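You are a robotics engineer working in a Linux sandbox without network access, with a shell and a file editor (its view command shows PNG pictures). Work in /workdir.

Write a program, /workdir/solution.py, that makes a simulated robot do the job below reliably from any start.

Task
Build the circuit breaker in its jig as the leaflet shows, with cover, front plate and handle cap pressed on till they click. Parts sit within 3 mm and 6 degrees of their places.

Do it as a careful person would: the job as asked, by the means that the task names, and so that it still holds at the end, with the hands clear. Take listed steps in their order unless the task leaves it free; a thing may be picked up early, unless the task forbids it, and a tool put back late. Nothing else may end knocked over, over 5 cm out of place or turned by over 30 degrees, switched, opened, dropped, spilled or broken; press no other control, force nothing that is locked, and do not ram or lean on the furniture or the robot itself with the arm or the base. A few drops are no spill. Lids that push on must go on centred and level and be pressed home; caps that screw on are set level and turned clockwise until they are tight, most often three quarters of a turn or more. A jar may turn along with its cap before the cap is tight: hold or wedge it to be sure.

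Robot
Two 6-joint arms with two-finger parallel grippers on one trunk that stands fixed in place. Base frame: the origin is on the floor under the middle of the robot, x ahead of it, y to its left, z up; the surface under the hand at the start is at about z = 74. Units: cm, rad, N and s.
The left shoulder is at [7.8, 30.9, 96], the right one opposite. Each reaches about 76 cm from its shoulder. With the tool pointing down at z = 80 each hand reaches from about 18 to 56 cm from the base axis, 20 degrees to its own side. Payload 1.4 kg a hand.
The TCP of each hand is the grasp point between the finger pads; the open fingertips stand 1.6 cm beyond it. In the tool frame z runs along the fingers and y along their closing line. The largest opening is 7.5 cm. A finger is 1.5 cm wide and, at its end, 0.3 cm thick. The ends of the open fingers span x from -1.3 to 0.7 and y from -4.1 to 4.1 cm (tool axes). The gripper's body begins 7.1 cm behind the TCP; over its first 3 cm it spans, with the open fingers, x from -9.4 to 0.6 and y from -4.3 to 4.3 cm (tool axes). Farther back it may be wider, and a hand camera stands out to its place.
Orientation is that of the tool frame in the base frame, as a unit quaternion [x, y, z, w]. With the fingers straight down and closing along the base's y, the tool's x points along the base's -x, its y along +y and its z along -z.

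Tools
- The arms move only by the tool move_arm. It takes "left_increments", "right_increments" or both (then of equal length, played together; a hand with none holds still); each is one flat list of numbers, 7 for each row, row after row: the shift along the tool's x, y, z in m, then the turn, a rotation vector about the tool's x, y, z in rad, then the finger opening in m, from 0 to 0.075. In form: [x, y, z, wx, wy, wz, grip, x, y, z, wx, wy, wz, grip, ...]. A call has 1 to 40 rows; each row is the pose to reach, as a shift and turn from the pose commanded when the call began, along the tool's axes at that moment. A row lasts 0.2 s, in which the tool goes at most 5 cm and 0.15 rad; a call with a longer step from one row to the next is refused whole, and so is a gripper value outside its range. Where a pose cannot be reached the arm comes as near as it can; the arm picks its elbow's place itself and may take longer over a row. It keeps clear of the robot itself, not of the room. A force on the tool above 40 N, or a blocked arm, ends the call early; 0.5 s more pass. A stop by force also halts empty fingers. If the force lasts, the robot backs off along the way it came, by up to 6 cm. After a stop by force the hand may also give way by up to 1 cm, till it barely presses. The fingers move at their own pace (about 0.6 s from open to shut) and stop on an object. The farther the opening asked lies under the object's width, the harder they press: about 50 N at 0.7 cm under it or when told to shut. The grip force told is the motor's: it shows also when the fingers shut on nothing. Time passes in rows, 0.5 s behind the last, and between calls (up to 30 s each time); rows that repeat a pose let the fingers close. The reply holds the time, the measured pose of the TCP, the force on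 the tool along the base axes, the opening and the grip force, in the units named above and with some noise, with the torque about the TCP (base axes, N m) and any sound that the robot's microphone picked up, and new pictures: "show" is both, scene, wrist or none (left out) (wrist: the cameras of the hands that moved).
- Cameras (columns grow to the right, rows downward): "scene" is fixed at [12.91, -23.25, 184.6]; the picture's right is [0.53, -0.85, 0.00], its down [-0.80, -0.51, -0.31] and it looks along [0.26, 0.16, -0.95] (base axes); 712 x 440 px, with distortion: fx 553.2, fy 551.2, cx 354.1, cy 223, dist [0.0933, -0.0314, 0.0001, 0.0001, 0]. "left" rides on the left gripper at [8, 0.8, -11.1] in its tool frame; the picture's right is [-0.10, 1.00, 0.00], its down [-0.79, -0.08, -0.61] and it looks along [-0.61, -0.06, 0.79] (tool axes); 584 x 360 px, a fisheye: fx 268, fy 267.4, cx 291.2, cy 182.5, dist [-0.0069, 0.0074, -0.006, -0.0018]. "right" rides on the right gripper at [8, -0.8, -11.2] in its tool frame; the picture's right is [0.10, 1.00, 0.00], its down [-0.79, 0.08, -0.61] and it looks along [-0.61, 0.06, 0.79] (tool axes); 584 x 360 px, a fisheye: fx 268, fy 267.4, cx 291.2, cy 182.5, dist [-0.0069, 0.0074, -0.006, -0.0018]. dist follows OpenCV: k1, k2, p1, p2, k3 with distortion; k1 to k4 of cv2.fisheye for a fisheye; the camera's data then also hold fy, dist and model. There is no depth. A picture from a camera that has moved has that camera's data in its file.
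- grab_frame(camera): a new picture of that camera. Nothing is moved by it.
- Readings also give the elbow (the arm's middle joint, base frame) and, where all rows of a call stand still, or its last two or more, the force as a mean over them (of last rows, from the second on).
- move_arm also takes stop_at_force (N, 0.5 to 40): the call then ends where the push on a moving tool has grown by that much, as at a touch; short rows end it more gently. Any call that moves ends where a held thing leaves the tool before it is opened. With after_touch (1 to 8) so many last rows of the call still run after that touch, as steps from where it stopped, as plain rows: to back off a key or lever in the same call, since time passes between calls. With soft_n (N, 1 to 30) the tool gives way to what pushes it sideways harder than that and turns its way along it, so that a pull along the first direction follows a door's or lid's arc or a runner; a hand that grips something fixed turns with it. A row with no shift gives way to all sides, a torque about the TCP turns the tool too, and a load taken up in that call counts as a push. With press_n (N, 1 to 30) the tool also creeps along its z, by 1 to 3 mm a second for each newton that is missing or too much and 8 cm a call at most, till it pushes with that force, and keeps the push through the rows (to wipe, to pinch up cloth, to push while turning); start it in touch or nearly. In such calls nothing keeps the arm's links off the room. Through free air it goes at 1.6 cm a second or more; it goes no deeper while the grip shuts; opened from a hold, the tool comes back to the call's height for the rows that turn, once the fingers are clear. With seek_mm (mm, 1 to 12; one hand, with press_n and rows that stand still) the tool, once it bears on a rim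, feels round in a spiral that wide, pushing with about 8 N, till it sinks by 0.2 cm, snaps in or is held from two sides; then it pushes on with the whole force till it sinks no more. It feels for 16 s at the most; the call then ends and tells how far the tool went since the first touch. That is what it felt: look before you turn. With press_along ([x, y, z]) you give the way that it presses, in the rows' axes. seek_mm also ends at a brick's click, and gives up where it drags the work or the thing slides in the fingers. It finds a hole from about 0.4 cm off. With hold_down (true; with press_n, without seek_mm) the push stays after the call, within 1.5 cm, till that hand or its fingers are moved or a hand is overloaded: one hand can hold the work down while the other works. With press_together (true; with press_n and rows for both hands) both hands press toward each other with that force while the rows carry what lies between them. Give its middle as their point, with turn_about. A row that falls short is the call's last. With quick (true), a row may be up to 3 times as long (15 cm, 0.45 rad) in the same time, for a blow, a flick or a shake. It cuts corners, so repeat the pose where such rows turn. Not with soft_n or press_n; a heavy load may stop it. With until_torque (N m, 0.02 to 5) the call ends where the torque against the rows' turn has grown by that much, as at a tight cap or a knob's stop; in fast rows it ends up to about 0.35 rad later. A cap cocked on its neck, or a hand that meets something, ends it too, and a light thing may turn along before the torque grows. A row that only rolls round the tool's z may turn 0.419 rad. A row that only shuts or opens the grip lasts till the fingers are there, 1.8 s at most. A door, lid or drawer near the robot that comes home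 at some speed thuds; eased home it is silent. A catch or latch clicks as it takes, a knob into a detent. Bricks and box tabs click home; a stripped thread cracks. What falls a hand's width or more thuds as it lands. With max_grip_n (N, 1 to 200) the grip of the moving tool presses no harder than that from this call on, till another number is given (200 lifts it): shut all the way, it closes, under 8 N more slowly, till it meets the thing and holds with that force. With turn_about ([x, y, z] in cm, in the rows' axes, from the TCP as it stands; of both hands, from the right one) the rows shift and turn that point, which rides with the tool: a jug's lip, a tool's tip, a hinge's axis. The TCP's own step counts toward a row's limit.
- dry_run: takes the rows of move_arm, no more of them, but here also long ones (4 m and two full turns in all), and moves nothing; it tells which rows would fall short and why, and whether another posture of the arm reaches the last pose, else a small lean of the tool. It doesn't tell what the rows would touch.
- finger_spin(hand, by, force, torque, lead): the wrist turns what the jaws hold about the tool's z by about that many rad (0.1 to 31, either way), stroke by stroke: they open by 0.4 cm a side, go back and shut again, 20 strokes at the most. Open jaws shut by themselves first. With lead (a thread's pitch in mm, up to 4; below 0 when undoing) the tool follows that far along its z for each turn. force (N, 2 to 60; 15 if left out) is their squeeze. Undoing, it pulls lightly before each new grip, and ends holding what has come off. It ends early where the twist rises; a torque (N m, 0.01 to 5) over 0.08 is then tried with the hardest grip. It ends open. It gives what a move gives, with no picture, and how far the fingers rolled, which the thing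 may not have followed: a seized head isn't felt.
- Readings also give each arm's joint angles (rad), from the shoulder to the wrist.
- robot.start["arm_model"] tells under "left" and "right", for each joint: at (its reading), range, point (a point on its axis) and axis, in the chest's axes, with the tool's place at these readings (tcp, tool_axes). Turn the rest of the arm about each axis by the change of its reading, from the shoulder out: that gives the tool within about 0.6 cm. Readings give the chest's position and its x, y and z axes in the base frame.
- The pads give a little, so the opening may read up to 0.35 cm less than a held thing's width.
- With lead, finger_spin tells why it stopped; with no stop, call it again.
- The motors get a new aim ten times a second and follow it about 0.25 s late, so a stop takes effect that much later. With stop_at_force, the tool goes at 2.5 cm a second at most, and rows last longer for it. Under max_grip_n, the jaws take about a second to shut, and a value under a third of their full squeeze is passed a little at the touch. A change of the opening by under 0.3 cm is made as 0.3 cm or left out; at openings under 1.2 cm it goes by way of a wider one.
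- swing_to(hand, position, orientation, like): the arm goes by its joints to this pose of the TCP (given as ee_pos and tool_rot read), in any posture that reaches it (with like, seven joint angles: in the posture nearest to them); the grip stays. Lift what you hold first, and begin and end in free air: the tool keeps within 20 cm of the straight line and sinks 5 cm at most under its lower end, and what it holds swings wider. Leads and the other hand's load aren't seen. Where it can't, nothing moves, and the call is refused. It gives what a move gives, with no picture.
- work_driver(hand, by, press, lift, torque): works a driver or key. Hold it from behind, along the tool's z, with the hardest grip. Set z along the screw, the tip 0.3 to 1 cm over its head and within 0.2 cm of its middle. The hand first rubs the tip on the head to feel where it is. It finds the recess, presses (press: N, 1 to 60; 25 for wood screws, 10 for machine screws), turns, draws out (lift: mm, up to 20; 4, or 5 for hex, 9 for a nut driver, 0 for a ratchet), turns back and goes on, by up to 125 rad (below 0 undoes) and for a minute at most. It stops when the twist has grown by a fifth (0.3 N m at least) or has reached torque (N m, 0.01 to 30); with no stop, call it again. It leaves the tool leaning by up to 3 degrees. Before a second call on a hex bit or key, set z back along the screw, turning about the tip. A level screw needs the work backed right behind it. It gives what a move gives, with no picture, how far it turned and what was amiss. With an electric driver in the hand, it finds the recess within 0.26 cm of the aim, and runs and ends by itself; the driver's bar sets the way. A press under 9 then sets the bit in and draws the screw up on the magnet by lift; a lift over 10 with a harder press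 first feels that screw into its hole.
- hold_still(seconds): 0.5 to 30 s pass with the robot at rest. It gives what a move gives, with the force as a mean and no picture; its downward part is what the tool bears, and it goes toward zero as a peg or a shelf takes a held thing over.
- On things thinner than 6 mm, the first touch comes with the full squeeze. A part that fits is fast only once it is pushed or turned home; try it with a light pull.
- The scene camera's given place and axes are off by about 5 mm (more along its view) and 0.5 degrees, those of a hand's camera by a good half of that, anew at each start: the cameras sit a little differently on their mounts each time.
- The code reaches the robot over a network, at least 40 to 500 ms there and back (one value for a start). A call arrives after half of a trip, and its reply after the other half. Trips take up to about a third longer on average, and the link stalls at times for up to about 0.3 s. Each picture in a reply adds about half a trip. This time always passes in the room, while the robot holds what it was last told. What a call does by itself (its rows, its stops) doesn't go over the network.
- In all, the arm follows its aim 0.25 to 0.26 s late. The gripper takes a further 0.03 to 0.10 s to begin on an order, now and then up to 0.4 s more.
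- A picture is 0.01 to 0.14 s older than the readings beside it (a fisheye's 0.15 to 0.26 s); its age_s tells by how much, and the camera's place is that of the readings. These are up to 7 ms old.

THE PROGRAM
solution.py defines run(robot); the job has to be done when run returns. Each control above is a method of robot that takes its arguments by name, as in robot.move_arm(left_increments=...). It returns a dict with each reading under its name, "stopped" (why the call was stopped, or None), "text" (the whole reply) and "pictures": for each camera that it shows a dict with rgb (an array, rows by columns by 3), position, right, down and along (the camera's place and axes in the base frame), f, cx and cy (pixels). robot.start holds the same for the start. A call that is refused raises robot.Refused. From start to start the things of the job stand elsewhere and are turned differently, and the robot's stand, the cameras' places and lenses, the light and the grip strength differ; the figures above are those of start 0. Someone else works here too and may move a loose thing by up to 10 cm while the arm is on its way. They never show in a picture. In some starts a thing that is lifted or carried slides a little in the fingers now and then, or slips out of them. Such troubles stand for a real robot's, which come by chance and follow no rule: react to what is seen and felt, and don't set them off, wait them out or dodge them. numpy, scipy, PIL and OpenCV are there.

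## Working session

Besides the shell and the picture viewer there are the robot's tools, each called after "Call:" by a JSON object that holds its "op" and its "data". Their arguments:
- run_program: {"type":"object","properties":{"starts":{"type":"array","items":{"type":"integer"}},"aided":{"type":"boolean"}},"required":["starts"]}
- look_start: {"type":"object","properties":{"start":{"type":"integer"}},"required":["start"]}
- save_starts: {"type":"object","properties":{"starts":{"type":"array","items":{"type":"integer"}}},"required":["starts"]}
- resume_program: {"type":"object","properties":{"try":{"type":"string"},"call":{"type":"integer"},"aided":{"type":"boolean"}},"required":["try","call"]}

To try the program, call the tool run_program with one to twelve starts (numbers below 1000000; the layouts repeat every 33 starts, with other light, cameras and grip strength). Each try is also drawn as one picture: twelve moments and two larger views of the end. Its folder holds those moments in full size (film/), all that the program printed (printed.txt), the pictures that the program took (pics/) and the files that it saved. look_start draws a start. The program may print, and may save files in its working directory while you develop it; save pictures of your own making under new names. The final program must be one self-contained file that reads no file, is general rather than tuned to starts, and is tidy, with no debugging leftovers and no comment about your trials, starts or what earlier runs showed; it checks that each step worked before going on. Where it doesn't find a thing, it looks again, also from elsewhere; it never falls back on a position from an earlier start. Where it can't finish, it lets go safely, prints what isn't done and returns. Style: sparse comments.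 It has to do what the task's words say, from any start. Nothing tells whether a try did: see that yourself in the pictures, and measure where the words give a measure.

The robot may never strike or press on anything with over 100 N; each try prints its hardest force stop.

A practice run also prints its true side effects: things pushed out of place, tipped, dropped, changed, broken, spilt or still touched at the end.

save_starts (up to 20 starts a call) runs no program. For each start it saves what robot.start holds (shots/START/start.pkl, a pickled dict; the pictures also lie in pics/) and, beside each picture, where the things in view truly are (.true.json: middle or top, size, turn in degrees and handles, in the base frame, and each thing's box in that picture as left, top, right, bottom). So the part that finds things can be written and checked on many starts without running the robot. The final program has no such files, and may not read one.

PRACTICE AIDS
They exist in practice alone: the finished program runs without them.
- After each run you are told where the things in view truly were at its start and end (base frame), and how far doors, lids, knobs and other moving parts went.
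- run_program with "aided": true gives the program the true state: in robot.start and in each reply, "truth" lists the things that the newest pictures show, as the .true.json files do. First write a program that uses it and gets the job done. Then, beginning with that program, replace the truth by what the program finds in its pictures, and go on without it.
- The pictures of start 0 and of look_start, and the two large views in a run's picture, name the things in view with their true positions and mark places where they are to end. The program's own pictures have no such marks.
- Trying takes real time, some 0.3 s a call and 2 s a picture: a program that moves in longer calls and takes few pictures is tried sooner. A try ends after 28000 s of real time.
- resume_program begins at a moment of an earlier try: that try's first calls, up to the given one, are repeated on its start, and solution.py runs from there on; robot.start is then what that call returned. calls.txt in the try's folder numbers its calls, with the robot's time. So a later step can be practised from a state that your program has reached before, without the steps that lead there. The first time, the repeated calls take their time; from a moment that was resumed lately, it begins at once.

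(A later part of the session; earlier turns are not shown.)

```bash
cd /workdir && cat src/j_plan.py
```

```text
# ---------------------------------------------------------------- planning a move

PAD = np.array([(x, 0, z) for z in np.arange(1.58, -0.8, -0.1) for x in np.arange(0.55, finger_at(z)[1], -0.1)])
LEANS = [*range(-180, 180, 10), -45, -35, 35, 45]
SPREADS = (0.3, 0.9, 1.5, 2.2)
BENCH = pose((50, 0, TABLE + 20))
DICE = np.random.default_rng(0)


class Grasps:
    """The ways to hold a kind of part: the tool's poses in the part's frame, before and after the fingers shut.

    Askew they reach farther: as they shut they turn the part into line, or tilt a barrier in its slot.
    """

    def __init__(self, kind, askew=0):
        found, self.kind = [], kind
        for n, (axes, reluctance, *bounds) in enumerate(kind.holds):
            lo, hi = np.reshape(bounds, (3, 2)).T
            for axis, lean, flip in itertools.product(map('xy'.index, axes), LEANS, (0, 180)):
                tool = turn(EZ, 90 * (1 - axis)) @ turn(EY, lean) @ DOWN @ turn(EZ, flip)
                ticks = [np.linspace(a, b, 2 * int((b - a) / 1.2) + 3) for a, b in zip(lo, hi)]
                ticks[axis], ticks[2] = [(lo[axis] + hi[axis]) / 2], np.arange(hi[2] - 0.1, lo[2], -0.2)
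                tips = np.array(list(itertools.product(*ticks)))
                tools = shifted(np.tile(tool, (len(tips), 1, 1)), tips - 1.63 * tool[:3, 2])
                pads = apply(tools, PAD)
                on = ((pads > lo) & (pads < hi)).all(2)
                area = on.sum(1) * 0.01 + 1e-9
                middle = (pads * on[..., None]).sum(1) * 0.01 / area[:, None]
                cost = reluctance + 1.2 / area + 0.3 * np.linalg.norm((middle - kind.balance)[:, :2], axis=1)
                width, across = (hi - lo)[[axis, 1 - axis]]
                span = width + min(across, 3) * abs(np.sin(np.radians(askew)))
                for i in np.flatnonzero((area > 0.7) & (on[:, -len(PAD) // 8:].mean(1) < 0.2)):
                    about, pivot = (EX, pose(EZ * 0.75)) if kind is BARRIER else (EZ, pose(middle[i]))
                    slanted = pivot @ turn(about, askew) @ inv(pivot) @ tools[i]
                    found.append((slanted, tools[i], width, span, cost[i] + abs(askew) / 10, hash((n, axis, lean, flip))))
        self.poses, self.shut, self.width, self.span, self.cost, self.family = map(np.array, zip(*found))

    @functools.lru_cache(None)
    def lying(self, rest):
        """How much wider than the part the fingers may open round it as it lies (0: they don't fit), and the gap under them."""
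        place = BENCH @ self.kind.rests[rest]
        relief, tools, (spread, gap) = Relief([(self.kind.shape, place, 0)]), place @ self.poses, np.zeros((2, len(self.cost)))
        i = np.flatnonzero((tools[:, 2, 2] < -0.3) & (np.abs(tools[:, 2, 1]) < 0.2))
        gap[i] = relief.gap(tools[i], np.minimum(self.span[i] + SPREADS[0] + 0.2, OPEN))
        i = np.flatnonzero(gap > 0.2)
        for more in SPREADS[1:]:
            i = i[relief.gap(tools[i], np.minimum(self.span[i] + more + 0.2, OPEN)) > 0.2]
            spread[i] = more
        return spread, gap

    def usable(self, rest):
        return self.lying(rest)[0] > 0

    def fitting(self, place, relief, i):
        """For the grasps i of a part that lies there: the cost of how tight it is, and the opening to come with."""
        tools, (own, gap) = place @ self.poses[i], self.lying(rest_of(self.kind, place))
        spread, left = np.zeros(len(i)), np.flatnonzero(own[i] > 0)
        for more in SPREADS:
            left = left[(own[i[left]] >= more) & (relief.gap(tools[left], np.minimum(self.span[i[left]] + more, OPEN)) > 0.2)]
            spread[left] = more
        cost = np.where(spread > 0.5, 0.5 / np.maximum(spread, 0.5) ** 2, np.inf) + 2 * np.maximum(0.6 - gap[i], 0)
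        return cost, np.minimum(self.span[i] + spread, OPEN)

    def leaders(self, cost, each=1):
        """The cheapest grasps of each family."""
        order = np.argsort(cost)[:np.isfinite(cost).sum()]
        return np.array([i for f in np.unique(self.family[order]) for i in order[self.family[order] == f][:each]], int)


class Pinches(Grasps):
    """The ways to take up a barrier that lies flat: by its edges, with the fingertips on the table."""

    def __init__(self):
        ways = itertools.product((0.7, 1.3), (-90, 90), (0, 15, -15, 30, -30), (0, 180))
        self.poses = np.array([pose(EZ * z) @ turn(EX, side + lean) @ turn(EZ, 90) @ DOWN @ turn(EZ, flip) @ pose(EZ * -1.5)
                               for z, side, lean, flip in ways])
        self.kind, self.shut, self.family, self.cost = BARRIER, self.poses, np.arange(len(self.poses)), np.zeros(len(self.poses))
        self.width = self.span = self.cost + 2 * BARRIER.shape.hi[0]

    def lying(self, rest):
        return 1.5 * ((BARRIER.rests[rest] @ self.poses)[:, 2, 2] < -0.5), np.ones(len(self.poses))

    def fitting(self, place, relief, i):
        return super().fitting(shifted(place, EZ * 0.6), relief, i)


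grasps_of, PINCHES = functools.lru_cache(None)(Grasps), Pinches()


def lies_flat(thing):
    return thing.kind is BARRIER and tilt(thing.place) > 45


def rest_of(kind, place):
    return int(np.argmax([rest[2, :3] @ place[2, :3] for rest in kind.rests]))


def strain(arm, tools, rise, fussy=1.0):
    """What it costs to work at these poses and up to that far over them. A stretched arm is unsteady."""
    low, high, lean = arm.aim(tools), arm.aim(shifted(tools, EZ * rise)), tilt(tools @ DOWN)
    room = np.minimum(arm.chain.room(low), arm.chain.room(high))
    awkward = (lean / 45) ** 2 + (lean / 60) ** 6 + 8 * np.maximum(0.8 - np.minimum(low, high)[..., 2], 0) ** 2
    return np.where(room > 0.03, fussy * awkward + 0.03 / np.maximum(room, 0.03), np.inf)


class Plan:
    """One move of a part with one hand: to its seat (goal in the jig, with a drop), to the table or to the other hand (onward)."""

    def __init__(self, cost, thing, arm=None, grasps=None, i=0, opening=0, goal=None, drop=None, onward=None):
        self.cost, self.thing, self.arm, self.opening = cost, thing, arm, opening
        self.goal, self.drop, self.onward = goal, drop, onward
        if grasps:
            self.grasp, self.shut, self.width, self.span = grasps.poses[i], grasps.shut[i], grasps.width[i], grasps.span[i]
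            self.grasps, self.family = grasps, grasps.family[i]

    def shun(self):
        self.grasps.cost[self.grasps.family == self.family] += 0.6


def cheapest(plans):
    return min(plans, key=lambda plan: plan.cost)


def seatings(world, kind, seat):
    """For each arm and each way round: (arm, goal, cost of each grasp, how far each must let the part drop)."""
    grasps, relief, found = grasps_of(kind, 0), world.relief(), []
    for goal, arm in itertools.product(seat @ np.array(kind.turns), world.arms):
        tools = world.jig.place @ goal @ grasps.poses
        cost, drop = np.full((2, len(tools)), np.inf)
        i = np.flatnonzero(grasps.usable(0))
        cost[i] = grasps.cost[i] + strain(arm, tools[i], kind.gates[0, 0] + 3, 2)
        i = i[np.isfinite(cost[i])]
        drop[i] = np.maximum(0.15 - relief.holding(tools[i], grasps.width[i]), 0)
        cost[drop > kind.drop + 0.15] = np.inf
        i = np.flatnonzero(np.isfinite(cost))
        worst = np.minimum(*[relief.holding(tools[i] @ pose(EX * s), grasps.width[i]) for s in (-0.25, 0.25)])
        cost[i] += 2 * np.clip(0.4 - worst - kind.drop, 0, 0.6) + drop[i] + 12 * np.maximum(drop[i] - kind.drop, 0)
        found.append((arm, goal, cost, drop))
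    return found


def takings(world, thing, grasps, relief):
    """The cost of each grasp for each arm where the thing lies, and the openings."""
    i = np.flatnonzero(grasps.usable(rest_of(thing.kind, thing.place)))
    cost, opening = np.full((2, len(grasps.cost)), np.inf), np.zeros(len(grasps.cost))
    cost[:, i] = [strain(arm, thing.place @ grasps.poses[i], 2.5) for arm in world.arms]
    i = np.flatnonzero(np.isfinite(cost).any(0))
    tight, opening[i] = grasps.fitting(thing.place, relief, i)
    cost[:, i] += tight
    return dict(zip(world.arms, cost)), opening


def direct(world, thing, seated, askew=0):
    grasps, plans = grasps_of(thing.kind, askew), []
    taken, opening = takings(world, thing, grasps, world.relief([thing]))
    for arm, goal, cost, drop in seated:
        i = np.argmin(cost + taken[arm])
        plans.append(Plan(cost[i] + taken[arm][i] + abs(askew) / 5, thing, arm, grasps, i, opening[i], goal, drop[i]))
    return cheapest(plans)


def free_spots(world, kind, relief):
    bare = relief.over(GROUND[..., None, :], relief.fine) >= 0
    clear = np.minimum(cv2.distanceTransform(bare.astype(np.uint8), cv2.DIST_L2, 3) * CELL, world.inland - 1)
    x, y, _ = np.moveaxis(GROUND, -1, 0)
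    merit = np.minimum(clear - norm(np.ptp(kind.shape.points, axis=0)[:2]) / 2, 4) - np.hypot(x - 40, y / 2) / 50
    merit[(x < 25) | (x > 58) | (np.abs(y) > 45)], spots = -9, []
    while len(spots) < 16 and merit.max() > 0.6:
        spots.append(GROUND.reshape(-1, 3)[merit.argmax()])
        merit[np.linalg.norm(GROUND - spots[-1], axis=2) < 8] = -9
    return spots


def relay(world, thing, seated=(), rest=0, askew=0, skip=()):
    """The best move to a free spot on the table; with seated, the first of the two that bring the part to its seat."""
    kind, relief = thing.kind, world.relief([thing, *skip])
    grasps, lying = PINCHES if lies_flat(thing) else grasps_of(kind, askew), kind.rests[rest]
    taken, opening = takings(world, thing, grasps, relief)
    over = np.cross(lying[:3, :3] @ thing.place[2, :3], EZ)  # a part that is turned over is left to fall the last bit
    tipped = pose(r=rot(over * 0.25)) @ lying
    tipped = shifted(tipped, -EZ * apply(tipped, kind.shape.points)[:, 2].min())
    spots = np.array([shifted(turn(EZ, a), spot) @ pose(-apply(lying, kind.shape.centre) * (1, 1, 0))
                      for spot in free_spots(world, kind, relief) for a in range(0, 360, 15)]).reshape(-1, 4, 4)

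    def legs(ways, options, posture, each):
        found = [(arm, ways.leaders(np.where(ways.usable(rest), cost, np.inf), each), cost) for arm, cost in options]
        return [(arm, ways, posture, i, cost[i] + strain(arm, spots[:, None] @ posture @ ways.shut[i], 2.5))
                for arm, i, cost in found if len(i)]

    def checked(found, k):
        results = []
        for arm, ways, posture, i, cost in found:
            few = np.argsort(cost[k])[:8]
            total = cost[k, few] + ways.fitting(spots[k] @ posture, relief, i[few])[0]
            results.append((total.min(), arm, i[few[total.argmin()]]))
        return min(results, key=lambda r: r[0])

    best = Plan(np.inf, thing)
    first = len(spots) and legs(grasps, [(arm, cost + grasps.cost) for arm, cost in taken.items()], tipped, 2)
    second = first and legs(grasps_of(kind, 0), [(arm, cost) for arm, _, cost, _ in seated], lying, 1)
    if not first or seated and not second:
        return best
    far = np.linalg.norm(spots[:, :3, 3] - thing.place[:3, 3], axis=1)
    extra = 1 + (far / 100 if seated else DICE.random(len(spots)) + 9 * (far < 8))
    bound = extra + 0.5 * np.min([leg[-1].min(1) for leg in first], 0) + np.min([leg[-1].min(1) for leg in second] or [0], 0)
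    for k in np.argsort(bound)[:60]:
        if bound[k] < best.cost:
            cost, arm, i = checked(first, k)
            total = extra[k] + 0.5 * cost + (checked(second, k)[0] if seated else 0)
            if total < best.cost:
                best = Plan(total, thing, arm, grasps, i, opening[i], spots[k] @ tipped)
    return best


def detour(world, thing, seated):
    """A move to a spot from where the part can be brought to its seat in two more; else one that rights it a little."""
    kind, best = thing.kind, Plan(np.inf, thing)
    rests = [k for k in np.argsort([-rest[2, 2] for rest in kind.rests]) if kind.rests[k][2, 2] > thing.place[2, 2] - 0.1]
    for rest in rests:
        for _ in range(6):
            plan = relay(world, thing, rest=rest)
            if np.isinf(plan.cost):
                break
            plan.cost += min(relay(world, Thing(kind, plan.goal), seated, skip=[thing]).cost, 20)
            best = cheapest([best, plan])
            if best.cost < 6:
                return best
    return best


def extent(tools, opening, way):
    """How far along that way the hand takes up room at each of these poses."""
    own = way @ tools[:, :3, :3]
    return tools[:, :3, 3] @ way + np.maximum((own @ HAND_POINTS.T).max(1) + 1.2, (own @ finger_points(opening).T).max(1) + 0.5)


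def passing(world, thing, askew, taker, goal, cost, drop):
    """The best move of a barrier to the other hand, with a plane between the two hands."""
    giver, relief, best, flat = world.other(taker), world.relief([thing]), Plan(np.inf, thing), lies_flat(thing)
    first, second = PINCHES if flat else grasps_of(BARRIER, askew), grasps_of(BARRIER, 0)
    taken, opening = takings(world, thing, first, relief)
    i, j = np.flatnonzero(np.isfinite(taken[giver])), np.flatnonzero(np.isfinite(cost))
    meetings = list(itertools.product((30, 38, 46), (-7, 0, 7), range(-90, 91, 30) if flat else (-25, 0, 25)))
    for bearing in range(0, 360, 90) if len(i) and len(j) else ():
        ways = [(turn(EZ, bearing) @ turn(EY, -rise))[:3, 0] for rise in (0, 8, 16, 30, 40, 45)]
        ends = np.array([extent(first.shut[i], opening[i].max(), way) for way in ways]) - 0.8 * flat
        begins = np.array([-extent(second.poses[j], 2.5, -way) for way in ways])
        borders = np.arange(-2, 7, 0.2)[:, None, None]
        for x, y, yaw in meetings if (ends.min(1) < begins.max(1)).any() else ():
            place = pose((x, y, TABLE + 13)) @ turn(EZ, yaw - bearing - 90 * np.sign(giver.chain.base[1]))
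            offered = place @ first.shut[i]
            giving = (first.cost + taken[giver])[i] + strain(giver, offered, 1, 0.2)
            giving[relief.over(apply(offered, HAND_POINTS[::3]), relief.wide) < 2] = np.inf
            giving = np.where(ends < borders, giving, np.inf).reshape(-1, len(i))
            taking = np.where(begins > borders, cost[j] + strain(taker, place @ second.poses[j], 6, 0.3), np.inf).reshape(-1, len(j))
            totals = 2 + abs(yaw) / 100 + giving.min(1) + taking.min(1)
            k = totals.argmin()
            if totals[k] < best.cost:
                a, b = i[giving[k].argmin()], j[taking[k].argmin()]
                onward = Plan(0, thing, taker, second, b, 2.5, goal, drop[b])
                best = Plan(totals[k], thing, giver, first, a, opening[a], place, onward=onward)
    return best


def by_stages(world, things, seated, best):
    """Tries the ways over other spots on the table, and moving a neighbour away, while the best plan is poor."""
    for askew, enough in ((0, 3.2), (15, 7), (-15, 7), (30, 12), (-30, 12)):
        if best.cost > enough:
            best = cheapest([best] + [relay(world, thing, seated, 0, askew) for thing in things])
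    for thing in things:
        if best.cost > 7:
            best = cheapest([best, detour(world, thing, seated)])
        others = [t for t in world.loose() if t is not thing and norm(t.middle - thing.middle) < 20]
        for other in sorted(others, key=lambda t: norm(t.middle - thing.middle)):
            if np.isinf(best.cost) and any(np.isfinite(relay(world, thing, seated, 0, a, [other]).cost) for a in (0, 15, -15)):
                best = relay(world, other, rest=rest_of(other.kind, other.place))
    return best


def by_hands(world, things, seated, best, seat):
    """A barrier does not stand on the table: it changes hands in the air, or comes over from the slot beside its seat."""
    for askew, enough in ((0, 7), (4, 13), (-4, 13), (7, 20), (-7, 20)):
        if best.cost > enough:
            best = cheapest([best] + [direct(world, thing, seated, askew) for thing in things])
        if best.cost > enough:
            best = cheapest([best] + [passing(world, thing, askew, *seating) for thing in things for seating in seated])
    beside = world.occupant(BARRIER, shifted(seat, EY * POLE))
    if beside and np.isinf(best.cost):
        best = direct(world, beside, seated)
    for thing in filter(lies_flat, things):
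        if np.isinf(best.cost):
            best = relay(world, thing, rest=rest_of(BARRIER, thing.place))
    return best


def plan_move(world, things, seat):
    """The next move that brings one of these parts nearer to the seat."""
    seated = seatings(world, things[0].kind, seat)
    if not np.isfinite([cost for _, _, cost, _ in seated]).any():
        raise Trouble('its place cannot be reached')
    best = cheapest(direct(world, thing, seated) for thing in things)
    best = by_hands(world, things, seated, best, seat) if things[0].kind is BARRIER else by_stages(world, things, seated, best)
    if np.isinf(best.cost):
        raise Trouble('it cannot be taken hold of where it lies', things[0].middle)
    return best
```

```bash
cd /workdir && cat src/k_close.py
```

```text
# ---------------------------------------------------------------- close looks

def line_of_sight(view, fit):
    sight = apply(fit.place, fit.focus) - view.place[:3, 3]
    return sight / norm(sight)


def levelled(view, fit, like):
    """How far to move a fit along its line of sight to the height of `like`: a part's size tells its distance poorly."""
    sight = line_of_sight(view, fit)
    return sight * (apply(like, fit.focus) - apply(fit.place, fit.focus))[2] / sight[2]


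def sight(world, view, thing, place, reach):
    """The thing near that place, as a close picture shows it: (score, place)."""
    shape, hidden = thing.kind.shape, world.scene(view, [thing])
    middle = pose(apply(place, shape.centre))
    poses = [middle @ turn(EZ, a) @ inv(middle) @ place for a in (0, -10, 10, -20, 20)]
    likeness, guess = search(view, shape, poses, reach, hidden)[0]
    fit = Fit(view, [(shape, place)] + hidden, 0, (2, 2, 0.25, 0.004, 0.004, 0.3), (6, 4, 3, 2, 2, 2), guess=guess)
    say('   sight %.2f+%.2f' % (likeness, fit.score), (fit.place - place)[:3, 3], '%.1f' % heading(fit.place @ inv(place)))
    return likeness + fit.score, shifted(fit.place, levelled(view, fit, place))


def confirm(world, view, thing):
    """Corrects the place of a part from a close picture."""
    score, place = sight(world, view, thing, thing.place, 0.8 if thing.host else 1.5)
    if score < (0.7 if thing.kind in (BARRIER, TOGGLE) else 1.0):
        raise Trouble('the %s is not where it was' % thing.kind.name, thing.middle)
    world.move(thing, place)


def intruder(world, view, point, radius, own=None):
    """Whether something that is not known stands near a point."""
    spots = [spot for spot in blobs(world, [view], 3.5) if norm((spot - point)[:2]) < radius]
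    return any(not own or cv2.pointPolygonTest(footprint(own), tuple(spot[:2]), True) < -1 for spot in spots)


def lettering(view, kind, place):
    """How well the top of a part matches its label, read upright."""
    text, width = kind.label
    ink = cv2.putText(np.zeros((120, 300), np.uint8), text, (20, 90), cv2.FONT_HERSHEY_SIMPLEX, 3, 255, 13)
    x, y, w, h = cv2.boundingRect(ink)
    ink = cv2.resize(ink[y:y + h, x:x + w], (int(width / 0.04), 15), interpolation=cv2.INTER_AREA)
    ink = cv2.GaussianBlur(np.pad(ink, 3).astype(np.float32), (0, 0), 1.2)
    x, y = np.meshgrid(np.arange(0.6, -0.61, -0.04), np.arange(1, -1.01, -0.04), indexing='ij')
    top = np.stack([x, y, 0 * x + kind.shape.hi[2]], -1)
    seen = view.sample(view.pixels(apply(place, top)).reshape(*x.shape, 2))[..., 0]
    return np.abs(cv2.matchTemplate(seen, ink, cv2.TM_CCOEFF_NORMED)).max()


def white_line(world, view, thing, place):
    """Above 0 if the picture shows the line on the top of the cap so placed, below 0 if it shows none."""
    x, y = np.meshgrid(np.linspace(-0.5, 0.5, 21), np.linspace(-0.6, 0.6, 7), indexing='ij')
    points, eye = apply(place, np.c_[x.ravel(), y.ravel(), np.full(x.size, CAP.shape.hi[2])]), view.place[:3, 3]
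    far = np.linalg.norm(points - eye, axis=1)
    rays = (points - eye) / far[:, None]
    if rays.mean(0) @ place[:3, 2] > -0.25 or (cast(world.scene(view, [thing]), eye, rays)[0] < far).mean() > 0.1:
        return 0
    red, green, _ = view.sample(view.pixels(points).reshape(*x.shape, 2)).mean(1).T
    pale = green / (red + 1)
    ridge = pale - np.maximum(np.minimum.accumulate(pale), np.minimum.accumulate(pale[::-1])[::-1])
    return np.clip((ridge.max() - 0.08) * 20, -1.5, 2.5)


def examine(world, thing):
    """Settles which way round a part stands that looks much the same when turned."""
    kind, evidence = thing.kind, np.zeros(len(thing.kind.twins))
    for arm, bearing in itertools.product(world.nearest_arms(thing.middle), (0, 90, -90, 45, -45, 130, -130)):
        views = world.look(arm, thing.middle, 16, 0, 25 if kind is CAP else 10, bearing)
        for view in clearest(world, views, thing.middle, kind.shape.radius, [thing]):
            if kind is TOGGLE:
                scores = np.array([sight(world, view, thing, way, 1.5)[0] for way in thing.place @ kind.twins])
                if scores.max() < 0.65:
                    raise Trouble('the %s is not where it was' % kind.name, thing.middle)
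                evidence += 8 * scores
                continue
            confirm(world, view, thing)
            evidence += [10 * lettering(view, kind, way) if kind.label else white_line(world, view, thing, way)
                         for way in thing.place @ kind.twins]
        say('   examine', kind.name, evidence)
        if np.diff(np.sort(evidence))[-1] > 1:
            break
    world.move(thing, thing.place @ kind.twins[evidence.argmax()])
    thing.sure = True


def look_again(world, spot):
    """Forgets the loose parts round a spot that are no longer there, and finds them anew."""
    spot, views = np.r_[spot[:2], TABLE], []
    for arm, (far, lean, bearing) in itertools.product(world.nearest_arms(spot), ((30, 0, 0), (26, 10, 60), (26, 10, -60))):
        if len(views) < 3:
            views += world.look(arm, spot, far, 0, lean, bearing)
    for thing in world.loose():
        seeing = clearest(world, views, thing.middle, thing.kind.shape.radius, [thing])[:3]
        if seeing and norm(thing.middle - spot) < 18:
            score, fits = judge(world, thing, seeing, 1.0)
            say('   still there?', thing.kind.name, thing.middle, '%.2f' % score)
            if score < 1.0 or norm(thing.middle[:2] - spot[:2]) < 1:
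                world.things.remove(thing)
    for fallen in (False, True):
        detect(world, views, fallen)
    say('   looked again; missing', [k.name for k in missing(world)])


def look_everywhere(world):
    """Looks over the whole table for what is missing, from other places each time."""
    views = [view for arm in world.arms for spot in SURVEY[arm.side]
             for view in world.look(arm, np.r_[spot + DICE.uniform(-5, 5, 2), TABLE], 28, DICE.uniform(-40, 40))]
    for fallen in (False, True):
        detect(world, views, fallen)
    say('   looked everywhere; missing', [k.name for k in missing(world)])


def texture(view):
    detail = np.log(view.rgb + 15)
    detail -= cv2.GaussianBlur(detail, (0, 0), 2.5)
    return detail / np.sqrt(cv2.GaussianBlur((detail ** 2).sum(2), (0, 0), 4) + 0.002)[..., None]


class Held(Thing):
    """A part in the fingers; its place is given in the tool's frame. vague: how much less sure that is than after a plain grip."""

    def __init__(self, world, arm, thing, guess):
        super().__init__(thing.kind, guess)
        self.width, self.bias, self.vague, view = arm.opening, np.zeros(3), 1, arm.picture()
        fit = self.fit(world, view, (0.4, 0.05, 0.3, 0.003, 0.006, 0.006), view.tool)
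        self.bias = 0.6 * levelled(view, fit, thing.place) @ view.tool[:3, :3]
        change = untwist(inv(guess) @ shifted(inv(view.tool) @ fit.place, self.bias))
        self.local = guess @ twist(change * np.clip(fit.score / 0.3 - 1, 0, 1))
        self.remember(view, fit)
        off = untwist(self.local @ inv(guess))
        say('   held %.2f' % fit.score, off[:3], np.degrees(off[3:]), 'bias %.2f' % self.bias[2])

    def shown(self, view):
        return self.kind.shape, view.tool @ shifted(self.local, -self.bias)

    def fit(self, world, view, spread, frame, guess=None):
        return Fit(view, [self.shown(view)] + world.scene(view, [self]), 0, spread, (8, 6, 4, 3, 2, 2), frame, guess)

    def remember(self, view, fit):
        window = np.stack(np.meshgrid(np.arange(120, 460), np.arange(60, 330)), -1)
        which = cast([self.shown(view), (hand(round(view.opening, 1)), view.tool)], view.place[:3, 3], view.rays(window))[3]
        part, fingers = (cv2.dilate(np.float32(which == k).reshape(window.shape[:2]), np.ones((n, n))) for k, n in ((0, 3), (1, 5)))
        self.mask = part * (1 - fingers)
        self.look = texture(view)[60:330, 120:460] * self.mask[..., None]
        self.score, self.sight = fit.score, line_of_sight(view, fit) @ view.tool[:3, :3]

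    def still(self, view):
        """Whether the part shows on the very pixels that it did."""
        now = texture(view)[35:355, 114:466]
        scale = (self.look ** 2).sum() * cv2.matchTemplate((now ** 2).sum(2), self.mask, cv2.TM_CCORR)
        match = cv2.matchTemplate(now, self.look, cv2.TM_CCORR) / np.sqrt(np.maximum(scale, 1e-6))
        say('   still %.2f of %.2f' % (match[24:27, 5:8].max(), match.max()))
        return match[24:27, 5:8].max() >= max(match.max(), 0.35)

    def slid(self, world, view):
        """Whether the part has slid in the fingers; if so, its place follows."""
        if self.still(view):
            return False
        shape, across = self.kind.shape, np.cross(view.tool[:3, 1], EZ)
        upright = pose(view.tool[:3, 3], np.c_[across / norm(across), view.tool[:3, 1], np.cross(across / norm(across), view.tool[:3, 1])])
        fit = self.fit(world, view, (0.1, 0.03, 0.4, 0.003, 0.02, 0.006), upright)
        if fit.score < 0.75 * self.score:
            poses = [view.tool @ turn(EY, a) @ self.local for a in (0, -10, 10, -20, 20, -35, 35)]
            others = [self.fit(world, view, (1, 0.03, 1, 0.003, 0.5, 0.006), upright, guess)
                      for _, guess in search(view, shape, poses, 1.5, world.scene(view, [self]))[:3]]
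            fit = max([fit] + [other for other in others if other.score > fit.score + 0.15], key=lambda f: f.score)
        seen = shifted(inv(view.tool) @ fit.place, self.bias)
        moved = np.sqrt((np.cross(apply(seen, shape.marks) - apply(self.local, shape.marks), self.sight) ** 2).sum(1).mean())
        off = untwist(seen @ inv(self.local))
        say('   hand %.2f' % fit.score, off[:3], np.degrees(off[3:]), 'moved %.2f' % moved)
        if fit.score < 0.4 or moved < 0.1:
            return False
        self.local, self.vague = seen, 1.6
        self.remember(view, fit)
        return True


def side_viewpoint(world, arm, tool, goal):
    """From where the other hand sees a barrier's place, well clear of this one."""
    other, point = world.other(arm), apply(world.jig.place @ goal, EZ * 4)
    (x, y, _), way = point - other.chain.base, -EY * np.sign(other.chain.base[1])
    across, taken = 90 * way[1] - np.degrees(np.arctan2(y, x)), cKDTree(apply(tool, HAND_POINTS))
    for far, lean, share in itertools.product((26, 31, 36, 41), (35, 25), (0.7, 0.4, 1, 0.2)):
        t = world.viewpoint(other, point, far, 0, lean, across * share)
        if t is not None and extent(t[None], other.grip, way) + extent(tool[None], arm.grip, -way) < 0:
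            if taken.query(apply(t, np.vstack([HAND_POINTS, finger_points(other.grip)])))[0].min() > 8:
                return t


def side_view(world, arm, goal):
    """The other hand's picture of a barrier's place, if it gets one; the hand that is over it sees a barrier only edge-on."""
    other, viewpoint = world.other(arm), side_viewpoint(world, arm, arm.tool, goal)
    if viewpoint is None:
        world.park(other)
        return None
    if norm((other.tool - viewpoint)[:3, 3]) > 2:
        world.drive(other, viewpoint)
    view = other.picture()
    view.beside = [(hand(round(arm.opening, 1)), arm.tool)]
    return view


def find_square(view, place, hidden, reach=1.5, cell=0.05):
    """A barrier shows as a plain square, whatever lies behind it. Gives (score, its shift and turn in its own plane)."""
    shape, eye, slack, found = BARRIER.shape, view.place[:3, 3], int(reach / cell), []
    middle = place @ pose(shape.centre)
    face = 0.14 * np.sign(apply(inv(middle), eye)[1])
    wide, high = np.rint(np.ptp(shape.points, axis=0)[::2] / cell).astype(int) + 1
    x, z = np.meshgrid(*[(np.arange(n + 2 * slack) - (n - 1) / 2 - slack) * cell for n in (wide, high)])
    sides, ends, inner = np.zeros((3, high, wide), np.float32)
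    sides[:, [0, -1]], ends[[0, -1]], inner[5:-5, 5:-5] = 1, 1, -0.06
    for angle in np.radians(np.arange(-14, 14.1, 0.5)):
        points = apply(middle @ twist(np.r_[0, face, 0, 0, angle, 0]), np.stack([x, 0 * x, z], -1))
        rays = (points - eye)[::4, ::4]
        far = np.linalg.norm(rays, axis=2)
        clear = cast(hidden, eye, (rays / far[..., None]).reshape(-1, 3))[0].reshape(far.shape) > far - 0.1
        clear = cv2.resize(cv2.erode(clear.astype(np.float32), np.ones((5, 5))), x.shape[::-1])
        if not (clear[np.hypot(x, z) < 2] > 0.5).any():
            continue
        seen = np.log(view.sample(view.pixels(points).reshape(*x.shape, 2)) + 15)
        dz, dx = (np.linalg.norm(d, axis=2) / cell for d in np.gradient(seen, axis=(0, 1)))
        unlike = np.linalg.norm(seen - np.median(seen[(np.hypot(x, z) < 2) & (clear > 0.5)], axis=0), axis=2)
        total = sum(cv2.matchTemplate(np.float32(np.tanh(m) * clear), t, cv2.TM_CCORR)
                    for m, t in ((dx / 0.8, sides), (dz / 0.8, ends), (np.maximum(unlike / 0.2 - 1, 0), inner)))
        row, col = np.unravel_index(total.argmax(), total.shape)
        length = ((sides + ends) * clear[row:row + high, col:col + wide]).sum()
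        shift = rot(EY * angle) @ (np.array([col - slack, 0, row - slack]) * cell)
        found.append((total.max(), total.max() / max(length, 100), np.r_[shift, 0, angle, 0]))
    return max(found, key=lambda f: f[0], default=(0, 0, np.zeros(6)))[1:]


def measure_barrier(world, arm, view, goal, seat):
    """Corrects the place of a barrier in the fingers by how it stands over its seat. Gives whether that was much."""
    middle = pose(BARRIER.shape.centre)
    place = find_seat(world, view, BARRIER, goal) @ inv(seat) @ arm.tool @ arm.held.place
    score, change = find_square(view, place, world.scene(view))
    say('   side %.2f' % score, change[:3], np.degrees(change[3:]))
    if score > 0.4:
        arm.held.local = arm.held.local @ middle @ twist(change) @ inv(middle)
    return score > 0.4 and norm(change * (1, 1, 0.5, 0, 2.8, 0)) > 0.25


def barrier_sits(world, view, thing):
    score, off = find_square(view, find_seat(world, view, BARRIER, thing.local), world.scene(view, [thing]))
    say('   side sits %.2f' % score, off[:3], np.degrees(off[3:]))
    return score > 0.35 and norm(off[:3]) < 0.35 and abs(off[4]) < 0.09


def find_seat(world, view, kind, goal):
    """Where the picture puts a place in the jig."""
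    jig, reaches = world.jig, (6, 4, 3, 2, 2, 2)
    shapes, frame = [(JIG.shape, jig.place)] + world.scene(view, [jig]), pose((jig.place @ goal)[:3, 3])
    fit = Fit(view, shapes, 0, (0.3, 0.3, 0.2, 0.004, 0.004, 0.008), reaches, frame)
    for step in (0.5, 1, 1.5):
        if fit.score < 0.66 - step / 8:
            fit = max([fit] + [Fit(view, shapes, 0, (0.6, 0.6, 0.3, 0.006, 0.006, 0.012), reaches, frame, shifted(jig.place, step * d))
                               for d in (EX, -EX, EY, -EY)], key=lambda f: f.score)
    if fit.score > 0.65:
        world.sightings.append(Sighting(view, jig, fit))
    place = fit.place if fit.score > 0.4 else jig.place
    off = untwist(inv(goal) @ inv(jig.place) @ fit.place @ goal)
    say('   jig %.2f %d' % (fit.score, fit.seen), off[:3], np.degrees(off[3:]))
    for host in world.all(kind.host):
        shapes = [(host.kind.shape, place @ host.local)] + world.scene(view, [host])
        fit = Fit(view, shapes, 0, (0.06, 0.06, 0.002, 0.0002, 0.0002, 0.01), reaches[2:])
        off = untwist(inv(place @ host.kind.seats[0]) @ fit.place)
        say('   host %.2f %d' % (fit.score, fit.seen), off[:3], np.degrees(off[3:]))
        place = (fit.place if fit.score > 0.4 else place @ host.local) @ inv(host.kind.seats[0])
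    return place @ goal


def shows_seated(world, view, thing):
    seat, shape = find_seat(world, view, thing.kind, thing.local), thing.kind.shape
    fit = Fit(view, [(shape, seat)] + world.scene(view, [thing]), 0, (0.3, 0.3, 0.3, 0.05, 0.05, 0.05), (8, 6, 4, 3, 2, 2))
    place = shifted(fit.place, levelled(view, fit, seat))
    off = untwist(inv(seat) @ place)
    say('   sits %.2f' % fit.score, off[:3], np.degrees(off[3:]), 'by size %.2f' % (fit.place - place)[2, 3])
    good = fit.score > 0.45 and norm(apply(place, fit.focus) - apply(seat, fit.focus)) < 0.3 and norm(off[3:]) < 0.09
    if good:
        thing.local = thing.local @ twist(np.clip(off, -0.12, 0.12) * (1, 1, 0, 0, 0, 1))
    return good


def seen_seated(world, arm, thing):
    return any(shows_seated(world, view, thing) for bearing in (0, 70, -70) for view in world.look(arm, thing.middle, 20, 0, 20, bearing)
               if clearest(world, [view], thing.middle + EZ * thing.kind.shape.centre[2], 1, [thing]))


def sits(world, arm, thing):
    """Whether a part that was let go sits in its place, as seen from over it or else from farther off; if not, the hand comes back."""
    back, side = arm.tool, thing.kind is BARRIER and side_view(world, arm, thing.local)
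    if (barrier_sits(world, side, thing) if side else shows_seated(world, arm.picture(), thing)) or seen_seated(world, arm, thing):
        return True
    world.travel(arm, shifted(back, EZ * 2))
    arm.slide(back)
    return False


def check_neighbours(world, arm):
    """Forgets a part that was fitted before and has come out of its place."""
    view = arm.latest
    jig = find_seat(world, view, JIG, np.eye(4))
    for thing in [t for t in world.things[:-1] if t.host is world.jig]:
        fit = Fit(view, [(thing.kind.shape, jig @ thing.local)] + world.scene(view, [thing]), 0,
                  (0.1, 0.1, 0.03, 0.003, 0.003, 0.02), (4, 3, 2, 2))
        if fit.seen > 60 and fit.score < 0.3:
            say('   GONE?', thing.kind.name, thing.local[:3, 3], '%.2f %d' % (fit.score, fit.seen))
            if not seen_seated(world, arm, thing):
                world.things.remove(thing)
                raise Trouble('a %s has come out of its place' % thing.kind.name, thing.middle)
```

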